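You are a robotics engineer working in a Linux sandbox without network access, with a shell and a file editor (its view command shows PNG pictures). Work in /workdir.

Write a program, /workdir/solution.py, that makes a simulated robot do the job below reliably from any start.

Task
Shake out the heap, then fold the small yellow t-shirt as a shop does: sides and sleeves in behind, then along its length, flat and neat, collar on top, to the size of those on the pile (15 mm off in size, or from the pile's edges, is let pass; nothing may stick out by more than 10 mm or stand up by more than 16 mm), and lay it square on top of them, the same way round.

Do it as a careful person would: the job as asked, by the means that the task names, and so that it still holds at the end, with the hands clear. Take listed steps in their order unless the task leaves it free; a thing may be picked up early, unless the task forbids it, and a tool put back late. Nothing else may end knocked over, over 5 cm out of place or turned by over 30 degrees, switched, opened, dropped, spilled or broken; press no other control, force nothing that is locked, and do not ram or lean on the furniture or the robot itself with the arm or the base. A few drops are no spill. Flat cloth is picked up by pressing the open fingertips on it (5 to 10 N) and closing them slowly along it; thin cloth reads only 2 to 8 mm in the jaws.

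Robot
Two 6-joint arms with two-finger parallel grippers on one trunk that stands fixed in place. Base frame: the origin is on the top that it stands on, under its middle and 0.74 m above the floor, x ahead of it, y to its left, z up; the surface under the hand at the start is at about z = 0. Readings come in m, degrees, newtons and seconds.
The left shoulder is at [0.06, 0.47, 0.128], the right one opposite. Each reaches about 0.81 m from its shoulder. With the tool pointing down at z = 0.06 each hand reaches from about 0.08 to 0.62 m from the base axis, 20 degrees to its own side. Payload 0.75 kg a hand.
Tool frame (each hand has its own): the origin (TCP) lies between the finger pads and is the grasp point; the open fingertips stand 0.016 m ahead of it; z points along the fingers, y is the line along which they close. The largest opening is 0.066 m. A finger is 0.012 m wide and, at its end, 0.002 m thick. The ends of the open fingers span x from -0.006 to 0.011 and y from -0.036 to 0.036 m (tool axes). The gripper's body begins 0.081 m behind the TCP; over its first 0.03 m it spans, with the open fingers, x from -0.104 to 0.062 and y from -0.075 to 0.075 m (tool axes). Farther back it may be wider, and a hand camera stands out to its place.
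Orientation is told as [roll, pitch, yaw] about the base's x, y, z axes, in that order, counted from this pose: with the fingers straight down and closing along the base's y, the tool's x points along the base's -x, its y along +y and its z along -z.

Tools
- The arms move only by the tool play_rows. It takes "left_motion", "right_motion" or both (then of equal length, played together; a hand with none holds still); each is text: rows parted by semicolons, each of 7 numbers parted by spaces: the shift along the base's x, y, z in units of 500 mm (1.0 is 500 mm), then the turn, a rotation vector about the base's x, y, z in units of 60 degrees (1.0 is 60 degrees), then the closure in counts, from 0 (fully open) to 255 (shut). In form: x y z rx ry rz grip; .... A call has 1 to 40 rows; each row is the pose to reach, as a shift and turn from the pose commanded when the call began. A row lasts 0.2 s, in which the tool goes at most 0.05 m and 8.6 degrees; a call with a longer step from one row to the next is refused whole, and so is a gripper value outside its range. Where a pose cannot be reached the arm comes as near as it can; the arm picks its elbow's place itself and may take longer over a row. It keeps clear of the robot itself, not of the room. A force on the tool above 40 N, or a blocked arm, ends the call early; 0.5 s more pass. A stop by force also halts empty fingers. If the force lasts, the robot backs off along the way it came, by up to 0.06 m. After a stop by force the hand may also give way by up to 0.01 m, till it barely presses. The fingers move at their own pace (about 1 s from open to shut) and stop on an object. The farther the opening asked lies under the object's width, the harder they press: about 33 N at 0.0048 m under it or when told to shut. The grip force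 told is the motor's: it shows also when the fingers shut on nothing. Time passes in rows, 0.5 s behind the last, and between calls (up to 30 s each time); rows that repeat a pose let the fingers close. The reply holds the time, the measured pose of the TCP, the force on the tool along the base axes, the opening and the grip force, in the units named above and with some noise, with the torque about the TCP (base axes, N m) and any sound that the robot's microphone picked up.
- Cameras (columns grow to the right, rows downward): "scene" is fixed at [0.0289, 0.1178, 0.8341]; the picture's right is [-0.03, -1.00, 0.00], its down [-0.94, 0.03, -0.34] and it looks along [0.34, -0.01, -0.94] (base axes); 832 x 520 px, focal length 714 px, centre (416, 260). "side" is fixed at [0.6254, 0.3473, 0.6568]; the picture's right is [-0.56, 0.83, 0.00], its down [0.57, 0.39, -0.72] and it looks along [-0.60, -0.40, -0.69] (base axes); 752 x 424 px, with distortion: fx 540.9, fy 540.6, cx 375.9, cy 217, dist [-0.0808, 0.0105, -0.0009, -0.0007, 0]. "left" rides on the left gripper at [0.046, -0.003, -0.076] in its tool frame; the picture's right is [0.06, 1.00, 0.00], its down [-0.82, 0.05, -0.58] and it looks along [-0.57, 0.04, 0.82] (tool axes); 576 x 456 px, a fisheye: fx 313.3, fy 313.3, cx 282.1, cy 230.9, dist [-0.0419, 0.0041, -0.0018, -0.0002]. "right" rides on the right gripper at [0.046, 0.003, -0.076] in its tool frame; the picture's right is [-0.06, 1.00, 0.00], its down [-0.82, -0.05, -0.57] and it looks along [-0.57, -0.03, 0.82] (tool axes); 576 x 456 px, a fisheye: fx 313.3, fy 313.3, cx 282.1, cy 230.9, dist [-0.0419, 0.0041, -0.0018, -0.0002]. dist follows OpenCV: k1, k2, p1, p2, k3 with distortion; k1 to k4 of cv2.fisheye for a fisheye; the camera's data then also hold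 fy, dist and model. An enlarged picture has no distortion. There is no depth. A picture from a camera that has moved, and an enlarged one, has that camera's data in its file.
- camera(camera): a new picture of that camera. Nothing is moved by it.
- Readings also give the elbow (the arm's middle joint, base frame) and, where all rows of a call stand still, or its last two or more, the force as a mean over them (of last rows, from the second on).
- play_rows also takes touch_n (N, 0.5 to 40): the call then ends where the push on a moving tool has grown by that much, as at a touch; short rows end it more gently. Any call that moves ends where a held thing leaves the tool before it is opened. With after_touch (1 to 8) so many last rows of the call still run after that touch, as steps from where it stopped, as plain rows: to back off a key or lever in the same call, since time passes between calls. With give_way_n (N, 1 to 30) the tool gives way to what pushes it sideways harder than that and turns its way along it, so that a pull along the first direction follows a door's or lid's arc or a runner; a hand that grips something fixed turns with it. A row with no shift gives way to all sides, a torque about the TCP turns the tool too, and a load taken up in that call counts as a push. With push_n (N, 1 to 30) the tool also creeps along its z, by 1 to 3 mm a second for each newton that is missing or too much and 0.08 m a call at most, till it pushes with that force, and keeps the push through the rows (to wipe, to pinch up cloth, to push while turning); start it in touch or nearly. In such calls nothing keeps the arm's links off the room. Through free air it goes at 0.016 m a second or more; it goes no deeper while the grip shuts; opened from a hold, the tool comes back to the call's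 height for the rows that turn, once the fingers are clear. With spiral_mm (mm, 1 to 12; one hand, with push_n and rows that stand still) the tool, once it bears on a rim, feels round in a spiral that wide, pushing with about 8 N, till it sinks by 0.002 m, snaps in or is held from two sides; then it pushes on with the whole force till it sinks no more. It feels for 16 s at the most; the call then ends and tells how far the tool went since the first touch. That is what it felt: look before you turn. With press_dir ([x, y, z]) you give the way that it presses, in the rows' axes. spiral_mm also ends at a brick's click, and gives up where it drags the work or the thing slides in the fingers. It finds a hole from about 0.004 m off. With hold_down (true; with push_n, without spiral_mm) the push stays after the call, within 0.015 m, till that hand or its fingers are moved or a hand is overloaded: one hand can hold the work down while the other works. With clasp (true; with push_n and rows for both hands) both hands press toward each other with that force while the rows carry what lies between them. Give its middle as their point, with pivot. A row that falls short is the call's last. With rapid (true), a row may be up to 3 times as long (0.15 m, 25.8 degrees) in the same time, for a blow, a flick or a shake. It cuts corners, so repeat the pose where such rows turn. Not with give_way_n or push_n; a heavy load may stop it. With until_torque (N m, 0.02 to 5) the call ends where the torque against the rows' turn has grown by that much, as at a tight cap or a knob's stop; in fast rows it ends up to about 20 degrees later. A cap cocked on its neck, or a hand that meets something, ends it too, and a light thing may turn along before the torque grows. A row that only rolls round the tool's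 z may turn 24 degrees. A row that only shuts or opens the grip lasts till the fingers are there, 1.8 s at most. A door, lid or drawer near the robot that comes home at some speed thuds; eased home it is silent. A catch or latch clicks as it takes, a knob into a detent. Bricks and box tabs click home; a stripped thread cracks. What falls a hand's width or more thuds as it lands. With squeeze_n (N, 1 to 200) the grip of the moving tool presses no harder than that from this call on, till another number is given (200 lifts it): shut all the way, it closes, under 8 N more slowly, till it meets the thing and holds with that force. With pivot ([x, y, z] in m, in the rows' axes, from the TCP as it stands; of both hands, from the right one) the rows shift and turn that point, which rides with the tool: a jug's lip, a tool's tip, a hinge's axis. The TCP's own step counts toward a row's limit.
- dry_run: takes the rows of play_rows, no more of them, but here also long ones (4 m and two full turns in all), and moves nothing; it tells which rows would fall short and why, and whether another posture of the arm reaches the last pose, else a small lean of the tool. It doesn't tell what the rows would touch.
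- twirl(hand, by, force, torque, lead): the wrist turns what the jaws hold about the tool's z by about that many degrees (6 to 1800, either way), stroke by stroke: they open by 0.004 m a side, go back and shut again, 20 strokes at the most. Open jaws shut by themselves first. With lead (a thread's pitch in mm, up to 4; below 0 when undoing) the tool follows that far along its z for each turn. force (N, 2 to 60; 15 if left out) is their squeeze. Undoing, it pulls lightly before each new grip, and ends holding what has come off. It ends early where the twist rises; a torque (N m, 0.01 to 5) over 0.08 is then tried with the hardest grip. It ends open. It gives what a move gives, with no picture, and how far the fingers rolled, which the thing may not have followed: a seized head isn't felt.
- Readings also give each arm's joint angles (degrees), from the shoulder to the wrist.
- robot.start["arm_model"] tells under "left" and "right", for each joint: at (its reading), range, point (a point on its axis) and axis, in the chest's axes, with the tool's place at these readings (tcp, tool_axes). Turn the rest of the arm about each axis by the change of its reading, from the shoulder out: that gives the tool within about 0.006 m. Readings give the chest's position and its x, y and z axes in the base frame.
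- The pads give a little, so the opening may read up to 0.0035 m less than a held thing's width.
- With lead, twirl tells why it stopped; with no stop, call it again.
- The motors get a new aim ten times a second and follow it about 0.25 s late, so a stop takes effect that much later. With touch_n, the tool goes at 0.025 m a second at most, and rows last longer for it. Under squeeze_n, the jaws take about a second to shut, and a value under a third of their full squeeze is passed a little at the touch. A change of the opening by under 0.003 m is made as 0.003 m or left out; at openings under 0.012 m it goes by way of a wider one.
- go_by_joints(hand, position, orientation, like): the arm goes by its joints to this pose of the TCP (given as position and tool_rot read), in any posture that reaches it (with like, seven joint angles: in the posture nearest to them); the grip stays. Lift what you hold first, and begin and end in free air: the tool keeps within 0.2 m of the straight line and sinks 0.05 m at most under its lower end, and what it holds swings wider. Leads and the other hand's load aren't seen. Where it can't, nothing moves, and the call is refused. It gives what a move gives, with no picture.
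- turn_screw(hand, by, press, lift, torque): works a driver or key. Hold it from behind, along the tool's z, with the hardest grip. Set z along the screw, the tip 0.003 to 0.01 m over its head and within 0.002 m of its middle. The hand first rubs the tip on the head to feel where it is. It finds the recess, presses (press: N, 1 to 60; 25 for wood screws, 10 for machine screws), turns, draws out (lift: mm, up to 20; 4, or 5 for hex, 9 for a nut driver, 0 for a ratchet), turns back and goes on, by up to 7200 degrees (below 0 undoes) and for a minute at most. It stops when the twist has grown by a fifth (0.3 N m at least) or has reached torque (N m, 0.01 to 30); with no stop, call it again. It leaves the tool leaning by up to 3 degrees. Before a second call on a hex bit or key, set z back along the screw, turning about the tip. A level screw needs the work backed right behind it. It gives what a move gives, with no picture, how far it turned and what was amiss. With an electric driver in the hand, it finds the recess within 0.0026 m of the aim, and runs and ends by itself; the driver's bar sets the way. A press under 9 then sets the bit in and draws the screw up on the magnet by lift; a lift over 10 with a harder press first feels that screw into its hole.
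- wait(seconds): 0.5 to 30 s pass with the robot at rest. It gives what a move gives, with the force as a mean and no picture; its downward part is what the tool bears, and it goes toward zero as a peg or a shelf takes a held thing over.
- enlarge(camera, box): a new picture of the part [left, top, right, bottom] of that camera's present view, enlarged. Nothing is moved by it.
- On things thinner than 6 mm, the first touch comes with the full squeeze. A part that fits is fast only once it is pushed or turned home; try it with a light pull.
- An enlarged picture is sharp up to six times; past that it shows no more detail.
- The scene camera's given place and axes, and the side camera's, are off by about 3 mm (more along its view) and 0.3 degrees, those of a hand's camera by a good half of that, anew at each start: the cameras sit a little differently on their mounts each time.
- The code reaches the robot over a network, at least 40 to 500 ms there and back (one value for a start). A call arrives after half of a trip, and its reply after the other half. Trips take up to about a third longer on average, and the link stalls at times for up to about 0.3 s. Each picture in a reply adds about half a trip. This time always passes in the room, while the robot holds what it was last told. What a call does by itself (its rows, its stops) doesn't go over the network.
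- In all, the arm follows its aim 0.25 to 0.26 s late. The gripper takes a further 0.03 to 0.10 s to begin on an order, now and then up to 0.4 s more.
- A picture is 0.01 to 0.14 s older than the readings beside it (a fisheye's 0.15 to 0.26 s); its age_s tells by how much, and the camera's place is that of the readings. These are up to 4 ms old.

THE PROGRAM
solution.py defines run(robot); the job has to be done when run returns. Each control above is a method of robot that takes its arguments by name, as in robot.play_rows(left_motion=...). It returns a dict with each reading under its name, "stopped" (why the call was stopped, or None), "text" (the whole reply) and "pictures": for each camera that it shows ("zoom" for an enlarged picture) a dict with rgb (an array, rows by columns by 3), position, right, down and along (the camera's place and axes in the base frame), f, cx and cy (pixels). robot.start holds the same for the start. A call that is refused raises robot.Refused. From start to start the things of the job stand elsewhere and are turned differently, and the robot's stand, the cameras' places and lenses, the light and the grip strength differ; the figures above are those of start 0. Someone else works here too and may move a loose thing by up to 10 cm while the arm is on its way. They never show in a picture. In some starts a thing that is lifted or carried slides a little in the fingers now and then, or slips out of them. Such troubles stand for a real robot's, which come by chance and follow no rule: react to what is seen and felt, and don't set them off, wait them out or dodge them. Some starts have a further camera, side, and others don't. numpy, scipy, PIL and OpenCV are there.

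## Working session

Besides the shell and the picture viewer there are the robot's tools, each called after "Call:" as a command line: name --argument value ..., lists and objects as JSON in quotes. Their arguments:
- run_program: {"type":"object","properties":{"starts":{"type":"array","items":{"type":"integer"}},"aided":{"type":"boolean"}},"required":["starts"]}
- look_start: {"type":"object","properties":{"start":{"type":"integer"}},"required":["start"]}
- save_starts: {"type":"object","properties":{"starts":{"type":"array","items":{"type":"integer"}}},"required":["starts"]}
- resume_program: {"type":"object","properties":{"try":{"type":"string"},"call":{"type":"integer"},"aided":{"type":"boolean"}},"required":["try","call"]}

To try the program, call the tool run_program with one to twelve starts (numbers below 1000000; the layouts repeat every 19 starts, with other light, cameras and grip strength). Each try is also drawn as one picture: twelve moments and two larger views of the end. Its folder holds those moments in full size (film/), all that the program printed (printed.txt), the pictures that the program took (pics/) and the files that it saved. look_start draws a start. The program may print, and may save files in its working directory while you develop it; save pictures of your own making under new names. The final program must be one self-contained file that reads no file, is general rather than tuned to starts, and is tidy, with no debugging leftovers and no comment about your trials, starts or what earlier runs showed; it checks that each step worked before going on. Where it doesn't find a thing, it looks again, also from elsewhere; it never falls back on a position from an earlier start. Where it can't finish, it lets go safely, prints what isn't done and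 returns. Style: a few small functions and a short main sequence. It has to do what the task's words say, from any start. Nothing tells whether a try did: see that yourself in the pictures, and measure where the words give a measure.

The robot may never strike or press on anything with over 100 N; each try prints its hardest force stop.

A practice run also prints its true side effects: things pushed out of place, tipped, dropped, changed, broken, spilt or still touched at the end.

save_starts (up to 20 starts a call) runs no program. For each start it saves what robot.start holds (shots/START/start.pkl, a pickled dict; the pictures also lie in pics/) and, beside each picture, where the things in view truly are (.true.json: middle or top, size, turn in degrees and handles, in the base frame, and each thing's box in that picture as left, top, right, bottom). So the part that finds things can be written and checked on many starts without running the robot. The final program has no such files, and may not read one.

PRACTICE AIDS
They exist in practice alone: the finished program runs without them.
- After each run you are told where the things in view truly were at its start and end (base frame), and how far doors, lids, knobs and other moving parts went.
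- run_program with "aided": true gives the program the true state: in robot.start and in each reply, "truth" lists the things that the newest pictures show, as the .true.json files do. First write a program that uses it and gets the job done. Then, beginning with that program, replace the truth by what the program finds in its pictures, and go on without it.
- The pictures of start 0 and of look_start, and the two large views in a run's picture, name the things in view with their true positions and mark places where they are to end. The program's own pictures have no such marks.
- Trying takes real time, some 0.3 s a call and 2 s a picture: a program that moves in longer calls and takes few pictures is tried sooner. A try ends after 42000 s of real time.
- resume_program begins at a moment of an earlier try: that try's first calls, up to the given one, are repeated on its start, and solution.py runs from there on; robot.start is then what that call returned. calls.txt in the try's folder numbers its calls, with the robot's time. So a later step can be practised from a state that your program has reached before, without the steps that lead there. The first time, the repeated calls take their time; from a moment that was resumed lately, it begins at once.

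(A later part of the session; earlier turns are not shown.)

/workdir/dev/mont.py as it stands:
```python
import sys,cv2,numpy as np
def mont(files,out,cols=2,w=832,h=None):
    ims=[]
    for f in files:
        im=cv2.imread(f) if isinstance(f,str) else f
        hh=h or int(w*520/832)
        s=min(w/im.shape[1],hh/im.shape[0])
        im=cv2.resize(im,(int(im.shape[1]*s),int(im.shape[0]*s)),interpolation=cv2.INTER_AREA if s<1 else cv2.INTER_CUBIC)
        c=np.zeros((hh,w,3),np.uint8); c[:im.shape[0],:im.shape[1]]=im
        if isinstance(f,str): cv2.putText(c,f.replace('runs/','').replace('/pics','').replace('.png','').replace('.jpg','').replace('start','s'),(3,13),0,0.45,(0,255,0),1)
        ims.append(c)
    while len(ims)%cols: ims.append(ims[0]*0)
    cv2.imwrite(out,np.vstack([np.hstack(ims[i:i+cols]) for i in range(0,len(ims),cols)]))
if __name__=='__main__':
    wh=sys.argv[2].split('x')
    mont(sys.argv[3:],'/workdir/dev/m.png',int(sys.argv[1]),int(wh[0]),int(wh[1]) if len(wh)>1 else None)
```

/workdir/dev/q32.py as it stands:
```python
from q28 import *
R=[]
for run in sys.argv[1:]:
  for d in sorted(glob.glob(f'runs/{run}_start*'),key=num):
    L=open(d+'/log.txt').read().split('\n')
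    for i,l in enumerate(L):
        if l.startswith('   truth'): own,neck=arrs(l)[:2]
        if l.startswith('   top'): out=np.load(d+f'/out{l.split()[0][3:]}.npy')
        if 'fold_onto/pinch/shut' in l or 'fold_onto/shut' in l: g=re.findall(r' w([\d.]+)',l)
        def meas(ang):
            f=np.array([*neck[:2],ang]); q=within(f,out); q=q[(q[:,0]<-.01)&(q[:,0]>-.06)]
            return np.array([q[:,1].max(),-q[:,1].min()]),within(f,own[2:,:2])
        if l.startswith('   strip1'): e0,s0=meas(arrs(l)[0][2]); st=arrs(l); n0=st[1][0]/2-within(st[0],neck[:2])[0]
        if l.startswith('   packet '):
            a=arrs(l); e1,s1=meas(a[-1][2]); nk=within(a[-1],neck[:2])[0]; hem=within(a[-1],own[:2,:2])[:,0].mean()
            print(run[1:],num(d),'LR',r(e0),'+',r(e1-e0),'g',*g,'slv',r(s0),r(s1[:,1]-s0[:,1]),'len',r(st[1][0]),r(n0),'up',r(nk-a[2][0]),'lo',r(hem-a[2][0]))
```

```bash
cd /workdir; python3 dev/q30.py 024 025 | cut -c1-110; python3 dev/q32.py 024 025 026; python3 dev/q27.py 024 025 026
```

```text
024 1900 far-neck 16 hem-neck [0,-4] [(64, 6.7)] 0.074
024 1983 far-neck 11 hem-neck [-29,-29] [(58, 7.0)] 0.076
024 2084 far-neck 24 hem-neck [-15,4] [(66, 9.7)] 0.074
024 2106 far-neck 13 hem-neck [-25,-5] [(59, 6.5)] 0.074
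024 3829 far-neck 10 hem-neck [-20,-27] [(42, 1.9), (56, 8.2)] 0.073
024 3863 far-neck 2 hem-neck [-76,-64] [(58, 10.0)] 0.075
024 3929 far-neck 4 hem-neck [-94,-73] [(58, 2.1), (70, 10.8)] 0.08
024 3950 far-neck 25 hem-neck [10,-2] [(36, 6.0), (56, 1.6), (70, 8.5)] 0.07
024 3952 far-neck 20 hem-neck [-17,-13] [(68, 6.8)] 0.074
024 3987 far-neck 20 hem-neck [5,8] [(68, 6.8)] 0.073
025 2084 far-neck 19 hem-neck [13,3] [(74, 7.9)] 0.072
025 2106 far-neck 37 hem-neck [10,29] [(37, 8.0), (50, 11.0), (54, 2.3), (86, 6.5)] 0.069
025 3829 far-neck 22 hem-neck [17,9] [(84, 4.0)] 0.079
025 3909 far-neck 18 hem-neck [9,-4] [(52, 2.2), (66, 9.3)] 0.072
025 3929 far-neck 16 hem-neck [-2,-17] [(67, 11.6)] 0.073
025 3987 far-neck 35 hem-neck [20,27] [(44, 5.6), (49, 1.4), (68, 1.3), (82, 6.5)] 0.068
24 1900 LR [102,58] + [21,4] g 6.3 6.9 slv [[-68,37],[-74,-7]] [-8,3] len 390 20 up 186 lo 184
24 1983 LR [94,58] + [12,13] g 6.1 7.8 slv [[-72,12],[-71,-9]] [-11,12] len 384 11 up 200 lo 171
24 2084 LR [70,87] + [9,7] g 6.4 7.1 slv [[-85,37],[-73,-57]] [-9,2] len 387 14 up 186 lo 180
24 2106 LR [74,80] + [8,9] g 6.1 6.1 slv [[-84,39],[-84,-45]] [-4,7] len 385 12 up 193 lo 178
24 3829 LR [75,74] + [11,28] g 5.2 7.0 slv [[-73,12],[-80,-37]] [-40,-14] len 383 15 up 196 lo 173
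24 3863 LR [78,76] + [19,8] g 4.6 slv [[-94,-3],[-72,-50]] [38,12] len 385 5 up 220 lo 150
24 3929 LR [62,96] + [4,5] g 8.0 slv [[-74,31],[-82,-24]] [-43,-14] len 405 9 up 228 lo 144
24 3950 LR [81,79] + [0,20] g 6.2 slv [[-68,73],[-77,-43]] [-39,-1] len 389 20 up 182 lo 186
24 3952 LR [74,69] + [24,0] g 6.7 5.6 slv [[-61,45],[-92,-27]] [5,-4] len 388 13 up 195 lo 180
24 3987 LR [76,84] + [13,-1] g 6.7 6.3 slv [[-76,26],[-89,-43]] [11,2] len 385 15 up 181 lo 188
25 2084 LR [65,89] + [0,16] g 7.6 7.1 slv [[-61,52],[-94,-30]] [-31,-17] len 393 17 up 183 lo 190
25 2106 LR [84,72] + [10,3] g 6.8 7.6 slv [[-76,11],[-72,-33]] [11,-5] len 387 18 up 179 lo 199
25 3829 LR [64,98] + [14,7] g 6.1 5.2 slv [[-70,0],[-83,-28]] [-37,-3] len 395 17 up 177 lo 191
25 3909 LR [70,90] + [25,3] g 6.5 8.0 slv [[-80,29],[-76,-58]] [11,12] len 387 19 up 183 lo 185
25 3929 LR [70,88] + [9,-6] g 6.5 7.2 slv [[-76,40],[-66,-39]] [8,5] len 410 10 up 190 lo 181
25 3987 LR [76,89] + [7,8] g 6.3 5.9 slv [[-70,37],[-87,-36]] [-6,-10] len 388 21 up 171 lo 194
26 5701 LR [96,66] + [19,21] g 6.3 6.9 slv [[-56,55],[-79,-18]] [-18,27] len 382 10 up 209 lo 180
26 5701 LR [88,83] + [20,19] g 7.5 5.4 slv [[-64,-9],[-88,-33]] [-25,19] len 387 11 up 205 lo 186
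26 5835 LR [77,69] + [41,4] g 7.7 7.5 slv [[-79,26],[-80,-31]] [20,-5] len 385 10 up 200 lo 182
26 5835 LR [74,84] + [17,2] g 5.4 6.5 slv [[-87,-9],[-70,-46]] [51,4] len 387 12 up 201 lo 186
26 5969 LR [101,61] + [50,5] g 5.4 6.1 slv [[-61,34],[-75,4]] [2,78] len 387 11 up 199 lo 181
26 5969 LR [82,81] + [39,10] g 4.8 6.1 slv [[-72,45],[-85,-26]] [-19,44] len 390 11 up 199 lo 187
26 6103 LR [90,61] + [35,1] g 3.8 8.4 slv [[-95,46],[-71,-14]] [17,56] len 392 10 up 205 lo 167
26 6237 LR [68,81] + [19,8] g 6.8 6.8 slv [[-82,53],[-79,-28]] [-13,-12] len 385 12 up 205 lo 187
26 6237 LR [69,84] + [33,8] g 6.0 6.2 slv [[-63,-23],[-83,-39]] [26,-7] len 386 12 up 203 lo 181
26 6371 LR [66,92] + [30,5] g 6.6 8.4 slv [[-73,-24],[-91,-58]] [35,41] len 386 6 up 228 lo 158
26 6371 LR [64,85] + [20,19] g 6.3 6.6 slv [[-83,32],[-70,-34]] [-21,6] len 386 5 up 228 lo 161
26 6506 LR [71,87] + [18,-2] g 6.1 7.5 slv [[-64,-30],[-81,-31]] [3,4] len 392 9 up 207 lo 171
26 6506 LR [65,86] + [42,0] g 6.8 7.1 slv [[-73,23],[-77,-41]] [22,46] len 390 11 up 201 lo 181
26 6640 LR [94,73] + [16,13] g 6.2 6.2 slv [[-74,34],[-69,-25]] [-22,13] len 389 14 up 200 lo 180
26 6640 LR [71,84] + [6,24] g 5.9 6.8 slv [[-59,10],[-93,-39]] [-20,-37] len 395 15 up 199 lo 182
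26 6782 LR [104,62] + [41,-15] g 7.4 7.8 slv [[-78,49],[-58,1]] [60,73] len 380 11 up 212 lo 157
26 6782 LR [96,65] + [33,4] g 6.6 6.2 slv [[-86,49],[-56,-23]] [0,48] len 388 14 up 201 lo 171
26 7042 LR [139,32] + [8,14] g 5.9 7.3 slv [[-68,84],[-43,58]] [-12,40] len 385 14 up 203 lo 173
26 7180 LR [113,47] + [19,17] g 4.4 7.7 slv [[-84,11],[-64,-1]] [37,32] len 384 11 up 213 lo 168
26 7180 LR [118,51] + [12,22] g 4.6 6.4 slv [[-64,69],[-60,10]] [-22,21] len 389 14 up 206 lo 169
1900 flat [523,37] 0 n -10 sl [-189,207] hem [140,-144] g5.9/6.9 | R [-53,-52,-53] ny -24 g5.3/2.6 | R [-56,-56,-56] L [96,94,90]
1983 flat [509,32] 0 n -7 sl [-182,203] hem [136,-145] g7.3/2.0 | R [-64,-62,-61] ny -1 g5.1/6.6 | R [-48,-48,-49] L [98,101,102]
2084 flat [516,38] 1 n -2 sl [-191,174] hem [148,-129] g3.4/5.3 | R [-84,-85,-82] ny -4 g3.6/4.3 | R [-88,-88,-89] L [57,60,59]
2106 flat [514,43] -1 n -3 sl [-208,199] hem [145,-138] g6.5/4.3 | R [-90,-94,-92] ny 12 g4.3/6.5 | R [-72,-76,-80] L [66,72,74]
3829 flat [517,43] 0 n -3 sl [-177,197] hem [145,-146] g5.2/2.9 | R [-75,-73,-66] ny -3 g5.2/5.8 | R [-69,-65,-67] L [75,77,79]
3863 flat [513,39] -1 n -4 sl [-189,174] hem [143,-138] g3.4/2.9 | R [-68,-71,-71] ny -5 g4.4/3.6 | R [-75,-75,-76] L [73,67,69]
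3887 flat [522,23] -4 n 1 sl [-177,226] hem [135,-153] g4.7/4.6 | R [-69,-69,-68] ny -12 g6.1/6.5 | R [-83,-78,-72] L [94,90,85]
3909 flat [520,35] -3 n -1 sl [-189,195] hem [141,-142] g4.0/3.4 | R [-65,-65,-65] ny -14 g7.0/7.0 | R [-44,-42,-40] L [93,92,90]
3929 flat [521,36] -1 n 0 sl [-177,206] hem [147,-134] g2.3/6.1 | R [-87,-97,-97] ny -4 g6.8/2.3 | R [-91,-92,-89] L [60,60,55]
3950 flat [518,21] -4 n 2 sl [-180,218] hem [142,-144] g4.6/5.3 | R [-82,-83,-81] ny -3 g5.5/3.7 | R [-79,-80,-81] L [74,75,70]
3952 flat [519,28] -2 n 2 sl [-179,214] hem [147,-148] g3.8/5.0 | R [-82,-81,-72] ny -4 g3.2/2.5 | R [-64,-68,-70] L [72,71,67]
3987 flat [522,43] 0 n 2 sl [-193,184] hem [131,-137] g6.1/5.0 | R [-88,-86,-85] ny 5 g4.6/4.4 | R [-84,-84,-85] L [69,59,61]
1900 flat [525,37] 0 n -10 sl [-189,196] hem [140,-144] g5.9/3.0 | R [-50,-50,-48] ny -25 g7.9/2.6 | R [-40,-42,-41] L [112,111,107]
1983 flat [517,26] -1 n -5 sl [-179,223] hem [137,-144] g7.1/2.0 | R [-68,-67,-66] ny 0 g5.4/2.6 | R [-61,-59,-60] L [84,88,85]
2064 flat [522,43] 0 n -10 sl [-183,184] hem [144,-149] g2.0/4.3 | R [-74,-67,-58] ny -22 g5.7/2.2 | R [-69,-75,-65] L [91,96,88]
2084 flat [521,46] 1 n 0 sl [-183,169] hem [136,-128] g5.5/7.3 | R [-100,-97,-99] ny 5 g3.4/6.4 | R [-89,-86,-87] L [59,58,58]
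2106 flat [510,39] 0 n -3 sl [-188,189] hem [137,-147] g4.3/3.2 | R [-82,-83,-80] ny -2 g3.2/3.2 | R [-66,-65,-66] L [81,81,76]
3829 flat [517,44] 0 n -4 sl [-187,210] hem [148,-142] g4.9/4.9 | R [-81,-87,-80] ny -1 g3.8/2.9 | R [-96,-95,-100] L [58,59,59]
3887 flat [521,30] -2 n -3 sl [-173,195] hem [139,-153] g4.7/6.1 | R [-67,-71,-71] ny -4 g5.3/4.0 | R [-56,-62,-68] L [96,98,92]
3909 flat [524,50] 1 n 2 sl [-187,179] hem [142,-144] g3.2/7.6 | R [-86,-85,-85] ny 4 g5.5/3.4 | R [-86,-87,-91] L [59,56,56]
3929 flat [522,46] 0 n 0 sl [-189,181] hem [151,-143] g2.7/6.5 | R [-80,-79,-79] ny -4 g3.8/6.8 | R [-87,-85,-82] L [71,66,66]
3950 flat [516,27] -3 n 2 sl [-173,212] hem [141,-136] g5.1/5.7 | R [-66,-66,-62] ny -10 g3.1/2.0 | R [-70,-70,-70] L [85,87,84]
3952 flat [521,38] -1 n 4 sl [-183,226] hem [144,-148] g6.3/4.3 | R [-76,-77,-72] ny 0 g4.9/3.2 | R [-60,-60,-64] L [72,76,72]
3987 flat [521,37] 1 n 0 sl [-196,181] hem [144,-145] g5.9/2.7 | R [-88,-86,-86] ny 7 g3.4/6.7 | R [-87,-85,-84] L [72,67,72]
5701 flat [517,39] 0 n -7 sl [-181,177] hem [127,-144] g4.5/4.5 | R [-72,-75,-80] ny -10 g3.9/4.8 | R [-59,-63,-66] L [94,98,94]
5701 flat [525,40] -1 n -6 sl [-191,194] hem [137,-142] g3.9/5.7 | R [-83,-85,-83] ny -1 g3.3/3.3 | R [-77,-79,-74] L [87,89,84]
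5835 flat [516,50] 0 n -1 sl [-191,189] hem [149,-137] g5.3/6.0 | R [-83,-81,-78] ny 0 g4.4/3.6 | R [-65,-68,-71] L [75,72,68]
5835 flat [516,39] -1 n 1 sl [-175,192] hem [146,-141] g5.4/4.8 | R [-88,-89,-89] ny -2 g5.3/4.8 | R [-81,-82,-80] L [70,73,73]
5969 flat [512,24] -2 n -10 sl [-192,188] hem [141,-151] g6.1/3.1 | R [-66,-68,-67] ny -9 g6.1/6.5 | R [-54,-58,-57] L [95,101,97]
5969 flat [514,40] 0 n -7 sl [-193,177] hem [138,-153] g6.1/4.4 | R [-81,-83,-83] ny -1 g3.4/4.4 | R [-80,-78,-77] L [77,81,81]
6103 flat [519,37] 1 n -4 sl [-182,189] hem [133,-136] g2.9/3.5 | R [-77,-78,-77] ny 2 g4.6/4.1 | R [-55,-58,-59] L [85,89,91]
6237 flat [518,53] 1 n -1 sl [-217,189] hem [149,-134] g3.2/3.8 | R [-86,-89,-88] ny 0 g3.2/5.6 | R [-79,-77,-79] L [65,66,64]
6237 flat [520,45] -1 n 3 sl [-193,188] hem [148,-143] g4.0/4.8 | R [-84,-90,-80] ny -2 g5.2/6.0 | R [-81,-87,-83] L [66,65,67]
6371 flat [517,44] -1 n 4 sl [-192,180] hem [150,-135] g5.7/6.6 | R [-82,-88,-86] ny 5 g6.9/2.1 | R [-89,-89,-90] L [61,64,65]
6371 flat [520,41] 1 n 0 sl [-208,169] hem [156,-132] g4.8/6.6 | R [-88,-93,-89] ny 1 g5.1/4.5 | R [-81,-84,-82] L [64,62,55]
6506 flat [519,33] -1 n 2 sl [-191,178] hem [143,-145] g5.8/2.0 | R [-93,-92,-84] ny 9 g3.1/1.7 | R [-87,-86,-81] L [70,67,63]
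6506 flat [513,33] -1 n 7 sl [-190,181] hem [147,-140] g3.7/3.7 | R [-89,-91,-91] ny 12 g3.1/3.4 | R [-85,-86,-87] L [58,62,66]
6640 flat [523,42] -1 n -6 sl [-191,182] hem [135,-143] g3.5/6.4 | R [-82,-81,-77] ny -5 g4.4/3.9 | R [-69,-67,-66] L [93,92,89]
6640 flat [524,51] -1 n -5 sl [-200,211] hem [137,-146] g2.9/8.3 | R [-82,-82,-82] ny 0 g8.1/3.8 | R [-80,-82,-83] L [67,67,64]
6782 flat [513,23] -4 n -6 sl [-167,200] hem [141,-96] g2.3/2.7 | R [-63,-62,-62] ny -19 g4.3/2.3 | R [-59,-60,-61] L [95,95,93]
6782 flat [518,34] -1 n -1 sl [-186,187] hem [142,-147] g7.0/4.7 | R [-62,-57,-54] ny -14 g7.4/5.5 | R [-62,-61,-63] L [92,94,87]
7042 flat [521,36] -1 n -12 sl [-186,189] hem [133,-154] g6.9/3.2 | R [-47,-47,-47] ny -26 g3.8/2.3 | R [-28,-26,-28] L [133,134,124]
7042 flat [521,37] 0 n -8 sl [-178,190] hem [132,-146] g2.3/5.0 | R [-61,-55,-54] ny -23 g4.0/4.6 | R [-57,-54,-50] L [119,134,112]
7180 flat [518,45] 0 n -8 sl [-181,173] hem [136,-146] g7.3/6.6 | R [-51,-53,-53] ny -21 g4.6/3.3 | R [-45,-45,-44] L [109,109,103]
7180 flat [517,46] 0 n -5 sl [-173,179] hem [124,-143] g4.8/3.1 | R [-65,-62,-56] ny -12 g3.3/5.1 | R [-47,-47,-49] L [111,109,100]
```

View /workdir/dev/m.png

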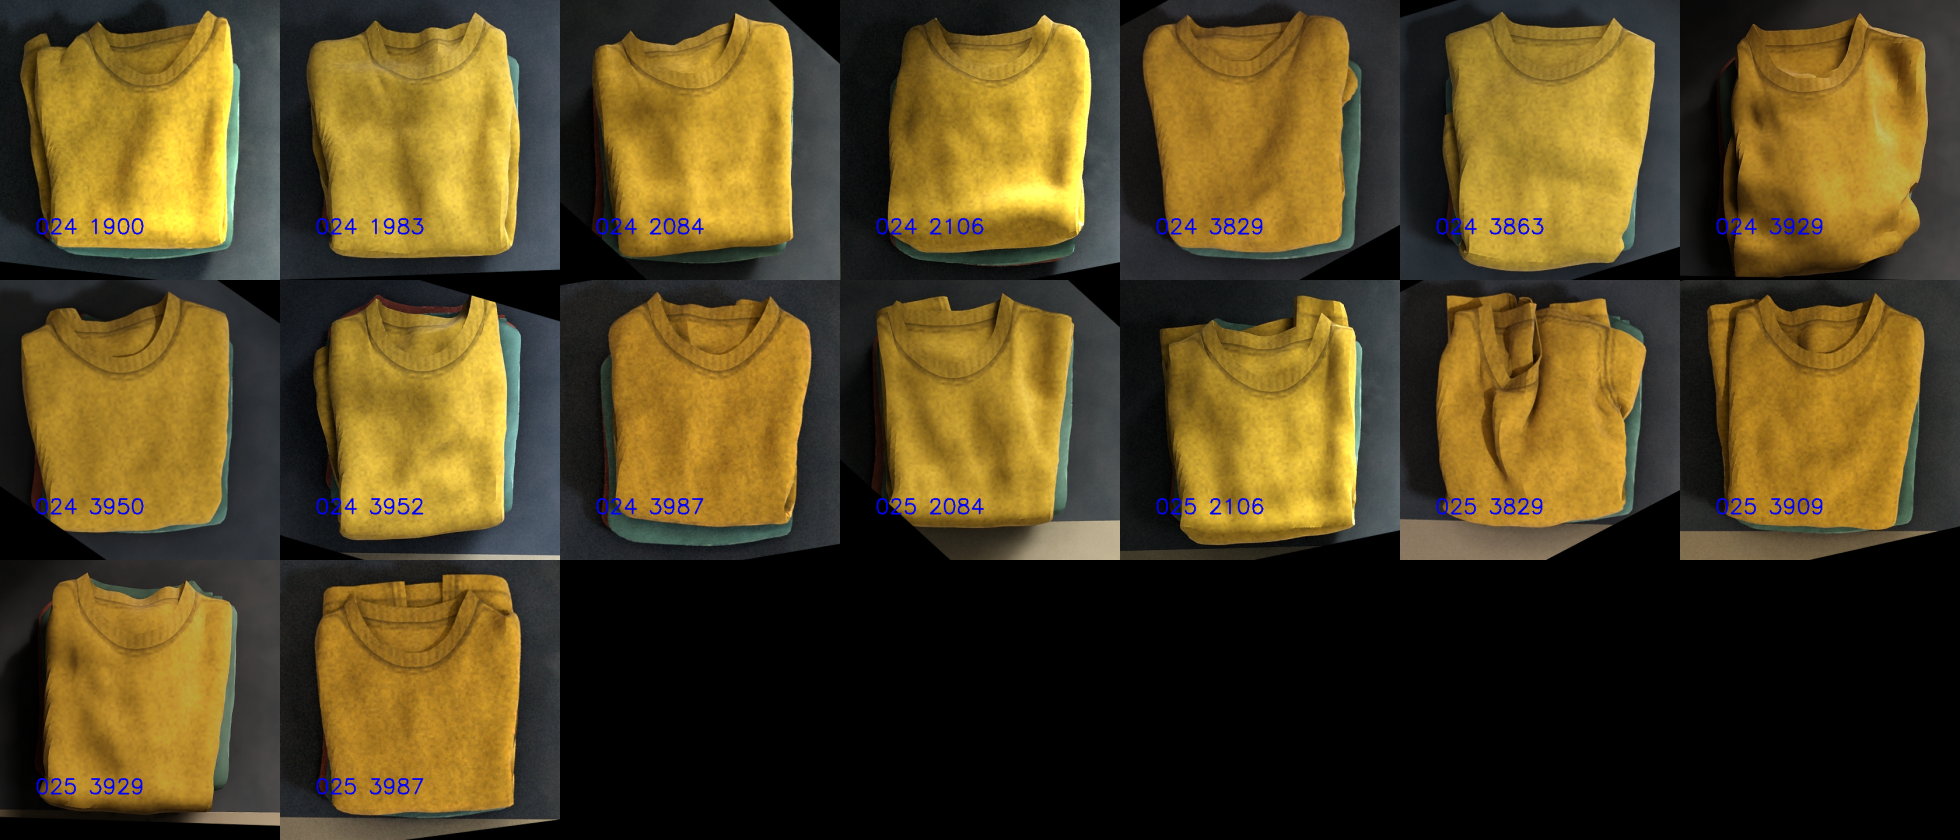

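```bash
cd /workdir; grep -n "fold_onto\|lay_down" runs/026_start5835/log.txt | head -24 | cut -c1-190; echo; grep -n "fold_onto\|lay_down" runs/025_start2084/log.txt | head -20 | cut -c1-190
```

```text
100:#77 188.1s/1636 fold_onto/pinch | l [308,14,33] e[0,1,-3] F[1,0,3] w55.6 | r [309,-26,33] e[1,-1,-2] F[1,0,2] w55.6
106:#81 200.5s/1907 fold_onto/pinch/shut | l [309,14,3] e[1,-3,4] F[2,-2,10] w7.7 | r [308,-25,3] e[2,1,-2] F[1,-1,9] w7.5
107:#82 203.3s/1970 fold_onto | l [308,14,285] e[0,-1,-19] F[-2,2,-5] w7.1 | r [309,-26,285] e[1,3,-27] F[0,1,-2] w7.1
108:#83 206.1s/2021 lay_down | l [453,196,263] e[-5,0,-12] F[-7,2,-4] w7.1 | r [453,156,263] e[-10,4,-21] F[-9,-8,-1] w7.1
109:#86 208.9s/2082 lay_down | l [370,196,193] e[0,-1,-13] F[8,-5,1] w7.1 | r [376,151,202] e[-4,4,-36] F[6,11,-1] w7.1
110:#88 210.8s/2132 lay_down | l [297,196,153] e[-1,0,-7] F[6,-4,0] w7.1 | r [301,151,176] e[-5,3,-32] F[6,14,1] w7.1
111:#90 213.2s/2199 lay_down | l [233,195,70] e[1,-1,-2] F[3,-5,1] w7.1 | r [237,151,95] e[-9,2,-23] F[1,13,-2] w7.1
116:#93 217.1s/2302 fold_onto | l [375,194,241] e[-3,1,-10] F[-6,1,-4] w7.1 | r [375,154,241] e[-7,3,-27] F[1,4,1] w7.0
117:#94 218.7s/2329 lay_down | l [449,201,263] e[-3,-1,-11] F[-8,1,-5] w7.1 | r [449,161,263] e[-8,2,-22] F[-8,-8,-1] w7.1
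118:#96 221.2s/2375 lay_down | l [364,201,192] e[1,1,-12] F[8,-6,0] w7.1 | r [369,158,203] e[-3,3,-34] F[4,7,-2] w7.1
119:#98 223.2s/2417 lay_down | l [292,199,152] e[0,1,-8] F[7,-6,1] w7.1 | r [297,156,174] e[-3,1,-33] F[6,14,0] w7.1
120:#100 225.7s/2473 lay_down | l [229,198,71] e[-1,1,-4] F[4,-7,0] w7.1 | r [231,158,96] e[-8,0,-24] F[0,11,-1] w7.1
125:#103 227.8s/2527 fold_shirt/fold_onto/let_go | l [229,198,71] e[-1,1,-4] F[2,-4,-2] w24.1 | r [231,158,96] e[-3,-3,-27] F[0,3,-2] w24.1
126:#104 229.4s/2556 fold_onto | l [208,206,115] e[-4,3,-11] F[-1,-1,-4] w24.1 | r [210,150,138] e[0,-5,-36] F[0,1,-4] w24.1
127:#105 231.6s/2565 fold_onto | l [230,297,181] e[-3,1,-6] F[-3,3,-3] w24.1 | r [232,57,181] e[0,-1,-22] F[-2,-4,-4] w24.1
128:#106 235.0s/2567 fold_onto/park | l [280,470,200] e[-3,-1,-7] F[-4,0,-4] w24.1 | r [200,-300,200] e[1,2,-10] F[3,3,2] w24.1
129:#107 235.9s/2568 fold_shirt/fold_onto/park/jump | l [280,470,200] e[-2,0,-6] F[-4,-1,-4] w24.1
130:#108 236.9s/2568 fold_shirt/fold_onto/park/jump | r [200,-300,200] e[-1,-1,-7] F[0,0,-4] w24.1
134:#112 256.3s/2770 fold_onto/pat/park/jump | l [280,470,200] e[0,0,-3] F[3,0,1] w48.1
304:#242 575.9s/5608 fold_onto/pinch | l [312,15,33] e[-2,1,-2] F[1,-1,3] w55.9 | r [311,-25,33] e[0,-2,-2] F[0,1,2] w56.3
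310:#246 584.8s/5762 fold_onto/pinch/shut | l [313,15,3] e[4,-3,4] F[3,-2,9] w5.4 | r [311,-22,3] e[2,1,-2] F[-2,-3,10] w6.5
311:#247 587.6s/5824 fold_onto | l [312,15,285] e[0,-2,-16] F[-3,4,-4] w5.3 | r [311,-25,285] e[1,2,-28] F[0,2,-4] w6.3
312:#248 590.4s/5878 lay_down | l [453,192,263] e[-2,-4,-8] F[-8,1,-4] w5.3 | r [453,152,263] e[-9,4,-23] F[-8,-7,-1] w6.3
313:#250 593.0s/5930 lay_down | l [367,195,189] e[1,-3,-11] F[8,-6,1] w5.3 | r [374,147,204] e[-6,6,-37] F[2,7,-3] w6.3

154:#125 322.6s/3467 fold_onto/pinch | l [312,9,33] e[-1,0,-4] F[0,-1,3] w56.0 | r [313,-29,33] e[-1,0,-6] F[1,0,3] w55.9
160:#135 337.2s/3649 fold_onto/pinch/shut | l [314,9,3] e[4,-2,4] F[3,-2,10] w7.6 | r [313,-29,3] e[2,1,11] F[-2,-2,10] w7.1
161:#136 339.9s/3683 fold_onto | l [312,7,285] e[0,0,-10] F[-6,7,-6] w6.9 | r [313,-27,285] e[3,1,-14] F[1,0,-4] w7.0
162:#137 342.5s/3712 lay_down | l [440,190,256] e[-2,0,-9] F[-8,3,-4] w6.9 | r [439,156,256] e[1,-2,-9] F[-8,-10,-1] w7.0
163:#140 345.5s/3748 lay_down | l [342,192,185] e[0,0,-9] F[7,-3,-1] w6.9 | r [338,160,185] e[2,3,-21] F[8,15,1] w6.9
164:#142 347.4s/3772 lay_down | l [273,193,147] e[0,1,-6] F[5,-3,0] w6.9 | r [271,156,159] e[-1,1,-20] F[6,13,0] w7.0
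165:#144 349.7s/3801 lay_down | l [211,193,69] e[2,1,-1] F[1,0,4] w6.9 | r [212,160,83] e[1,-1,-5] F[1,3,1] w6.9
170:#147 353.4s/3845 fold_onto | l [350,194,241] e[-2,1,-9] F[-6,2,-3] w6.9 | r [349,160,241] e[0,0,-10] F[-7,-11,-3] w6.9
171:#148 354.9s/3860 lay_down | l [427,202,256] e[-2,1,-8] F[-7,3,-4] w6.9 | r [426,168,256] e[1,-2,-7] F[-4,-6,-1] w6.9
172:#150 357.6s/3888 lay_down | l [329,203,184] e[0,0,-9] F[7,-4,-1] w6.9 | r [326,172,183] e[0,2,-25] F[3,6,-1] w6.9
173:#152 359.6s/3912 lay_down | l [261,205,147] e[1,0,-6] F[5,-3,2] w6.9 | r [260,169,163] e[0,0,-22] F[6,13,0] w6.9
174:#154 361.9s/3940 lay_down | l [198,206,69] e[1,2,2] F[1,1,6] w6.9 | r [198,171,85] e[4,-4,-6] F[0,-1,1] w6.9
179:#157 364.3s/3968 fold_shirt/fold_onto/let_go | l [198,206,69] e[2,2,3] F[1,-2,0] w23.9 | r [198,171,85] e[2,-3,-5] F[-1,1,2] w23.8
180:#158 366.0s/3981 fold_onto | l [173,206,108] e[5,15,-13] F[1,25,-6] w23.9 | r [173,177,116] e[7,-7,-15] F[-2,-25,-4] w23.8
181:#159 368.1s/3986 fold_onto | l [199,311,181] e[-2,1,-5] F[-2,3,-4] w23.9 | r [194,71,181] e[0,3,-16] F[5,16,4] w23.8
182:#160 371.7s/3988 fold_onto/park | l [280,470,200] e[-4,-1,-6] F[-5,0,-3] w23.9 | r [200,-300,200] e[1,2,4] F[2,4,1] w23.8
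183:#161 372.6s/3989 fold_shirt/fold_onto/park/jump | l [280,470,200] e[-3,0,-6] F[-3,-1,-5] w23.9
184:#162 373.6s/3989 fold_shirt/fold_onto/park/jump | r [200,-300,200] e[-1,1,-3] F[3,3,3] w23.8
188:#166 392.8s/4074 fold_onto/pat/park/jump | l [280,470,200] e[1,-1,-3] F[5,-1,2] w47.9
```

```bash
cd /workdir; ls runs/026_start5835/snap*; ls runs/025_start2084/snap* runs/026_start5969/snap* runs/026_start6506/snap*
```

```text
runs/026_start5835/snap085.jpg
runs/026_start5835/snap087.jpg
runs/026_start5835/snap089.jpg
runs/026_start5835/snap091.jpg
runs/026_start5835/snap095.jpg
runs/026_start5835/snap097.jpg
runs/026_start5835/snap099.jpg
runs/026_start5835/snap101.jpg
runs/026_start5835/snap249.jpg
runs/026_start5835/snap251.jpg
runs/026_start5835/snap253.jpg
runs/026_start5835/snap255.jpg
runs/026_start5835/snap259.jpg
runs/026_start5835/snap261.jpg
runs/026_start5835/snap263.jpg
runs/026_start5835/snap265.jpg
runs/025_start2084/snap139.jpg
runs/025_start2084/snap141.jpg
runs/025_start2084/snap143.jpg
runs/025_start2084/snap145.jpg
runs/025_start2084/snap149.jpg
runs/025_start2084/snap151.jpg
runs/025_start2084/snap153.jpg
runs/025_start2084/snap155.jpg
runs/026_start5969/snap096.jpg
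runs/026_start5969/snap098.jpg
runs/026_start5969/snap100.jpg
runs/026_start5969/snap102.jpg
runs/026_start5969/snap106.jpg
runs/026_start5969/snap108.jpg
runs/026_start5969/snap110.jpg
runs/026_start5969/snap112.jpg
runs/026_start5969/snap243.jpg
runs/026_start5969/snap245.jpg
runs/026_start5969/snap247.jpg
runs/026_start5969/snap249.jpg
runs/026_start5969/snap253.jpg
runs/026_start5969/snap255.jpg
runs/026_start5969/snap257.jpg
runs/026_start5969/snap259.jpg
runs/026_start6506/snap095.jpg
runs/026_start6506/snap097.jpg
runs/026_start6506/snap099.jpg
runs/026_start6506/snap101.jpg
runs/026_start6506/snap105.jpg
runs/026_start6506/snap107.jpg
runs/026_start6506/snap109.jpg
runs/026_start6506/snap111.jpg
runs/026_start6506/snap290.jpg
runs/026_start6506/snap292.jpg
runs/026_start6506/snap294.jpg
runs/026_start6506/snap296.jpg
runs/026_start6506/snap300.jpg
runs/026_start6506/snap302.jpg
runs/026_start6506/snap304.jpg
runs/026_start6506/snap306.jpg
```

```bash
cd /workdir; python3 dev/mont.py 5 384x240 runs/026_start5835/snap0{85,87,89,91}.jpg $(ls runs/026_start5835/pack_scene*|head -1) runs/025_start2084/snap1{39,41,43,45}.jpg $(ls runs/025_start2084/pack_scene*|head -1) runs/026_start5969/snap24{3,5,7,9}.jpg $(ls runs/026_start5969/pack_scene*|sed -n 2p) runs/026_start6506/snap29{0,2,4,6}.jpg $(ls runs/026_start6506/pack_scene*|sed -n 2p) $(ls runs/025_start3987/snap*|head -4) $(ls runs/025_start3987/pack_scene*|head -1)
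```

```text
(no output)
```

View /workdir/dev/m.png

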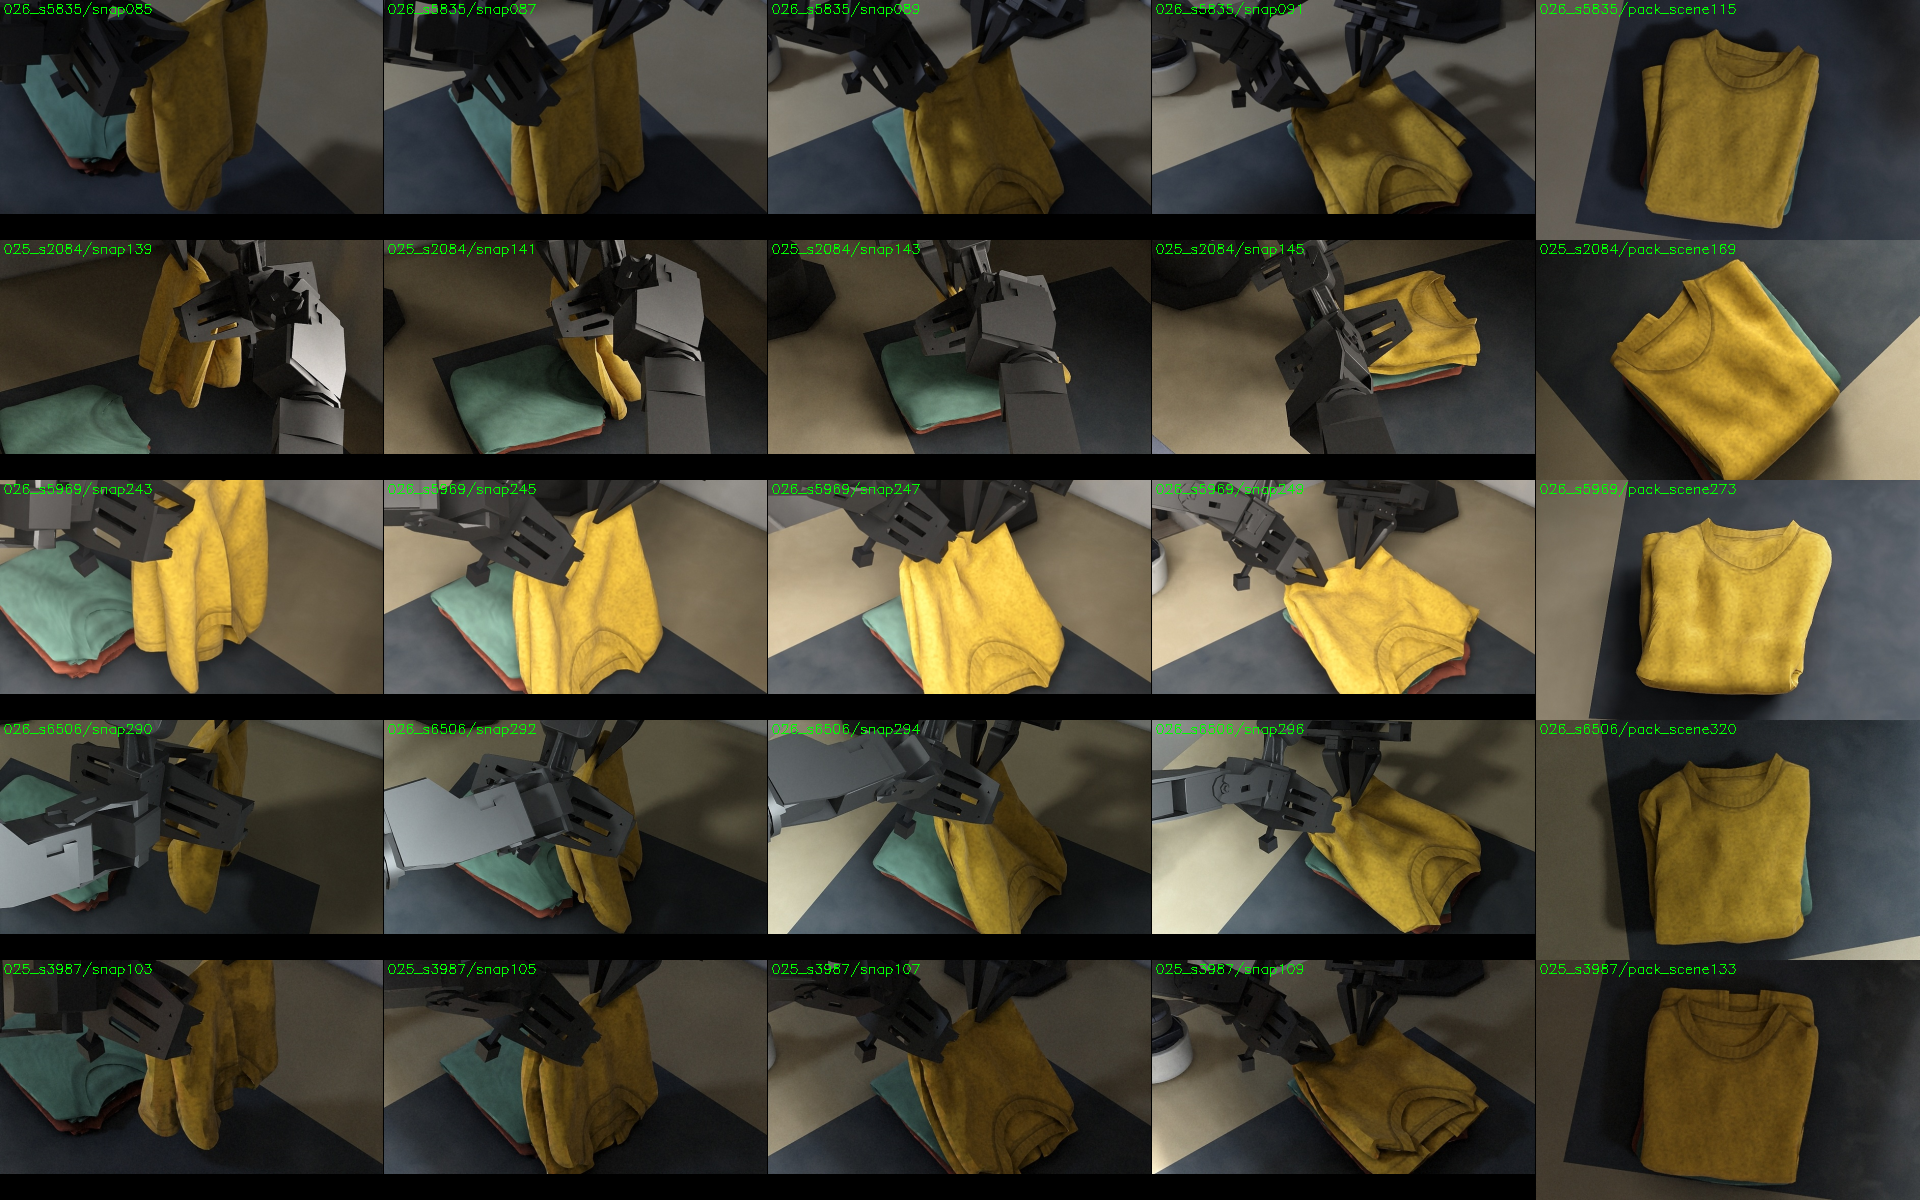

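```bash
cd /workdir; ls runs/02[45]*/touch*scene.jpg | wc -l; python3 dev/mont.py 6 320x200 $(ls runs/025*/touch*scene.jpg | head -12) $(ls runs/025*/touch*side.jpg | head -12) $(ls runs/025*/touch*left.jpg | head -6) $(ls runs/025*/touch*right.jpg | head -6)
```

```text
20
```

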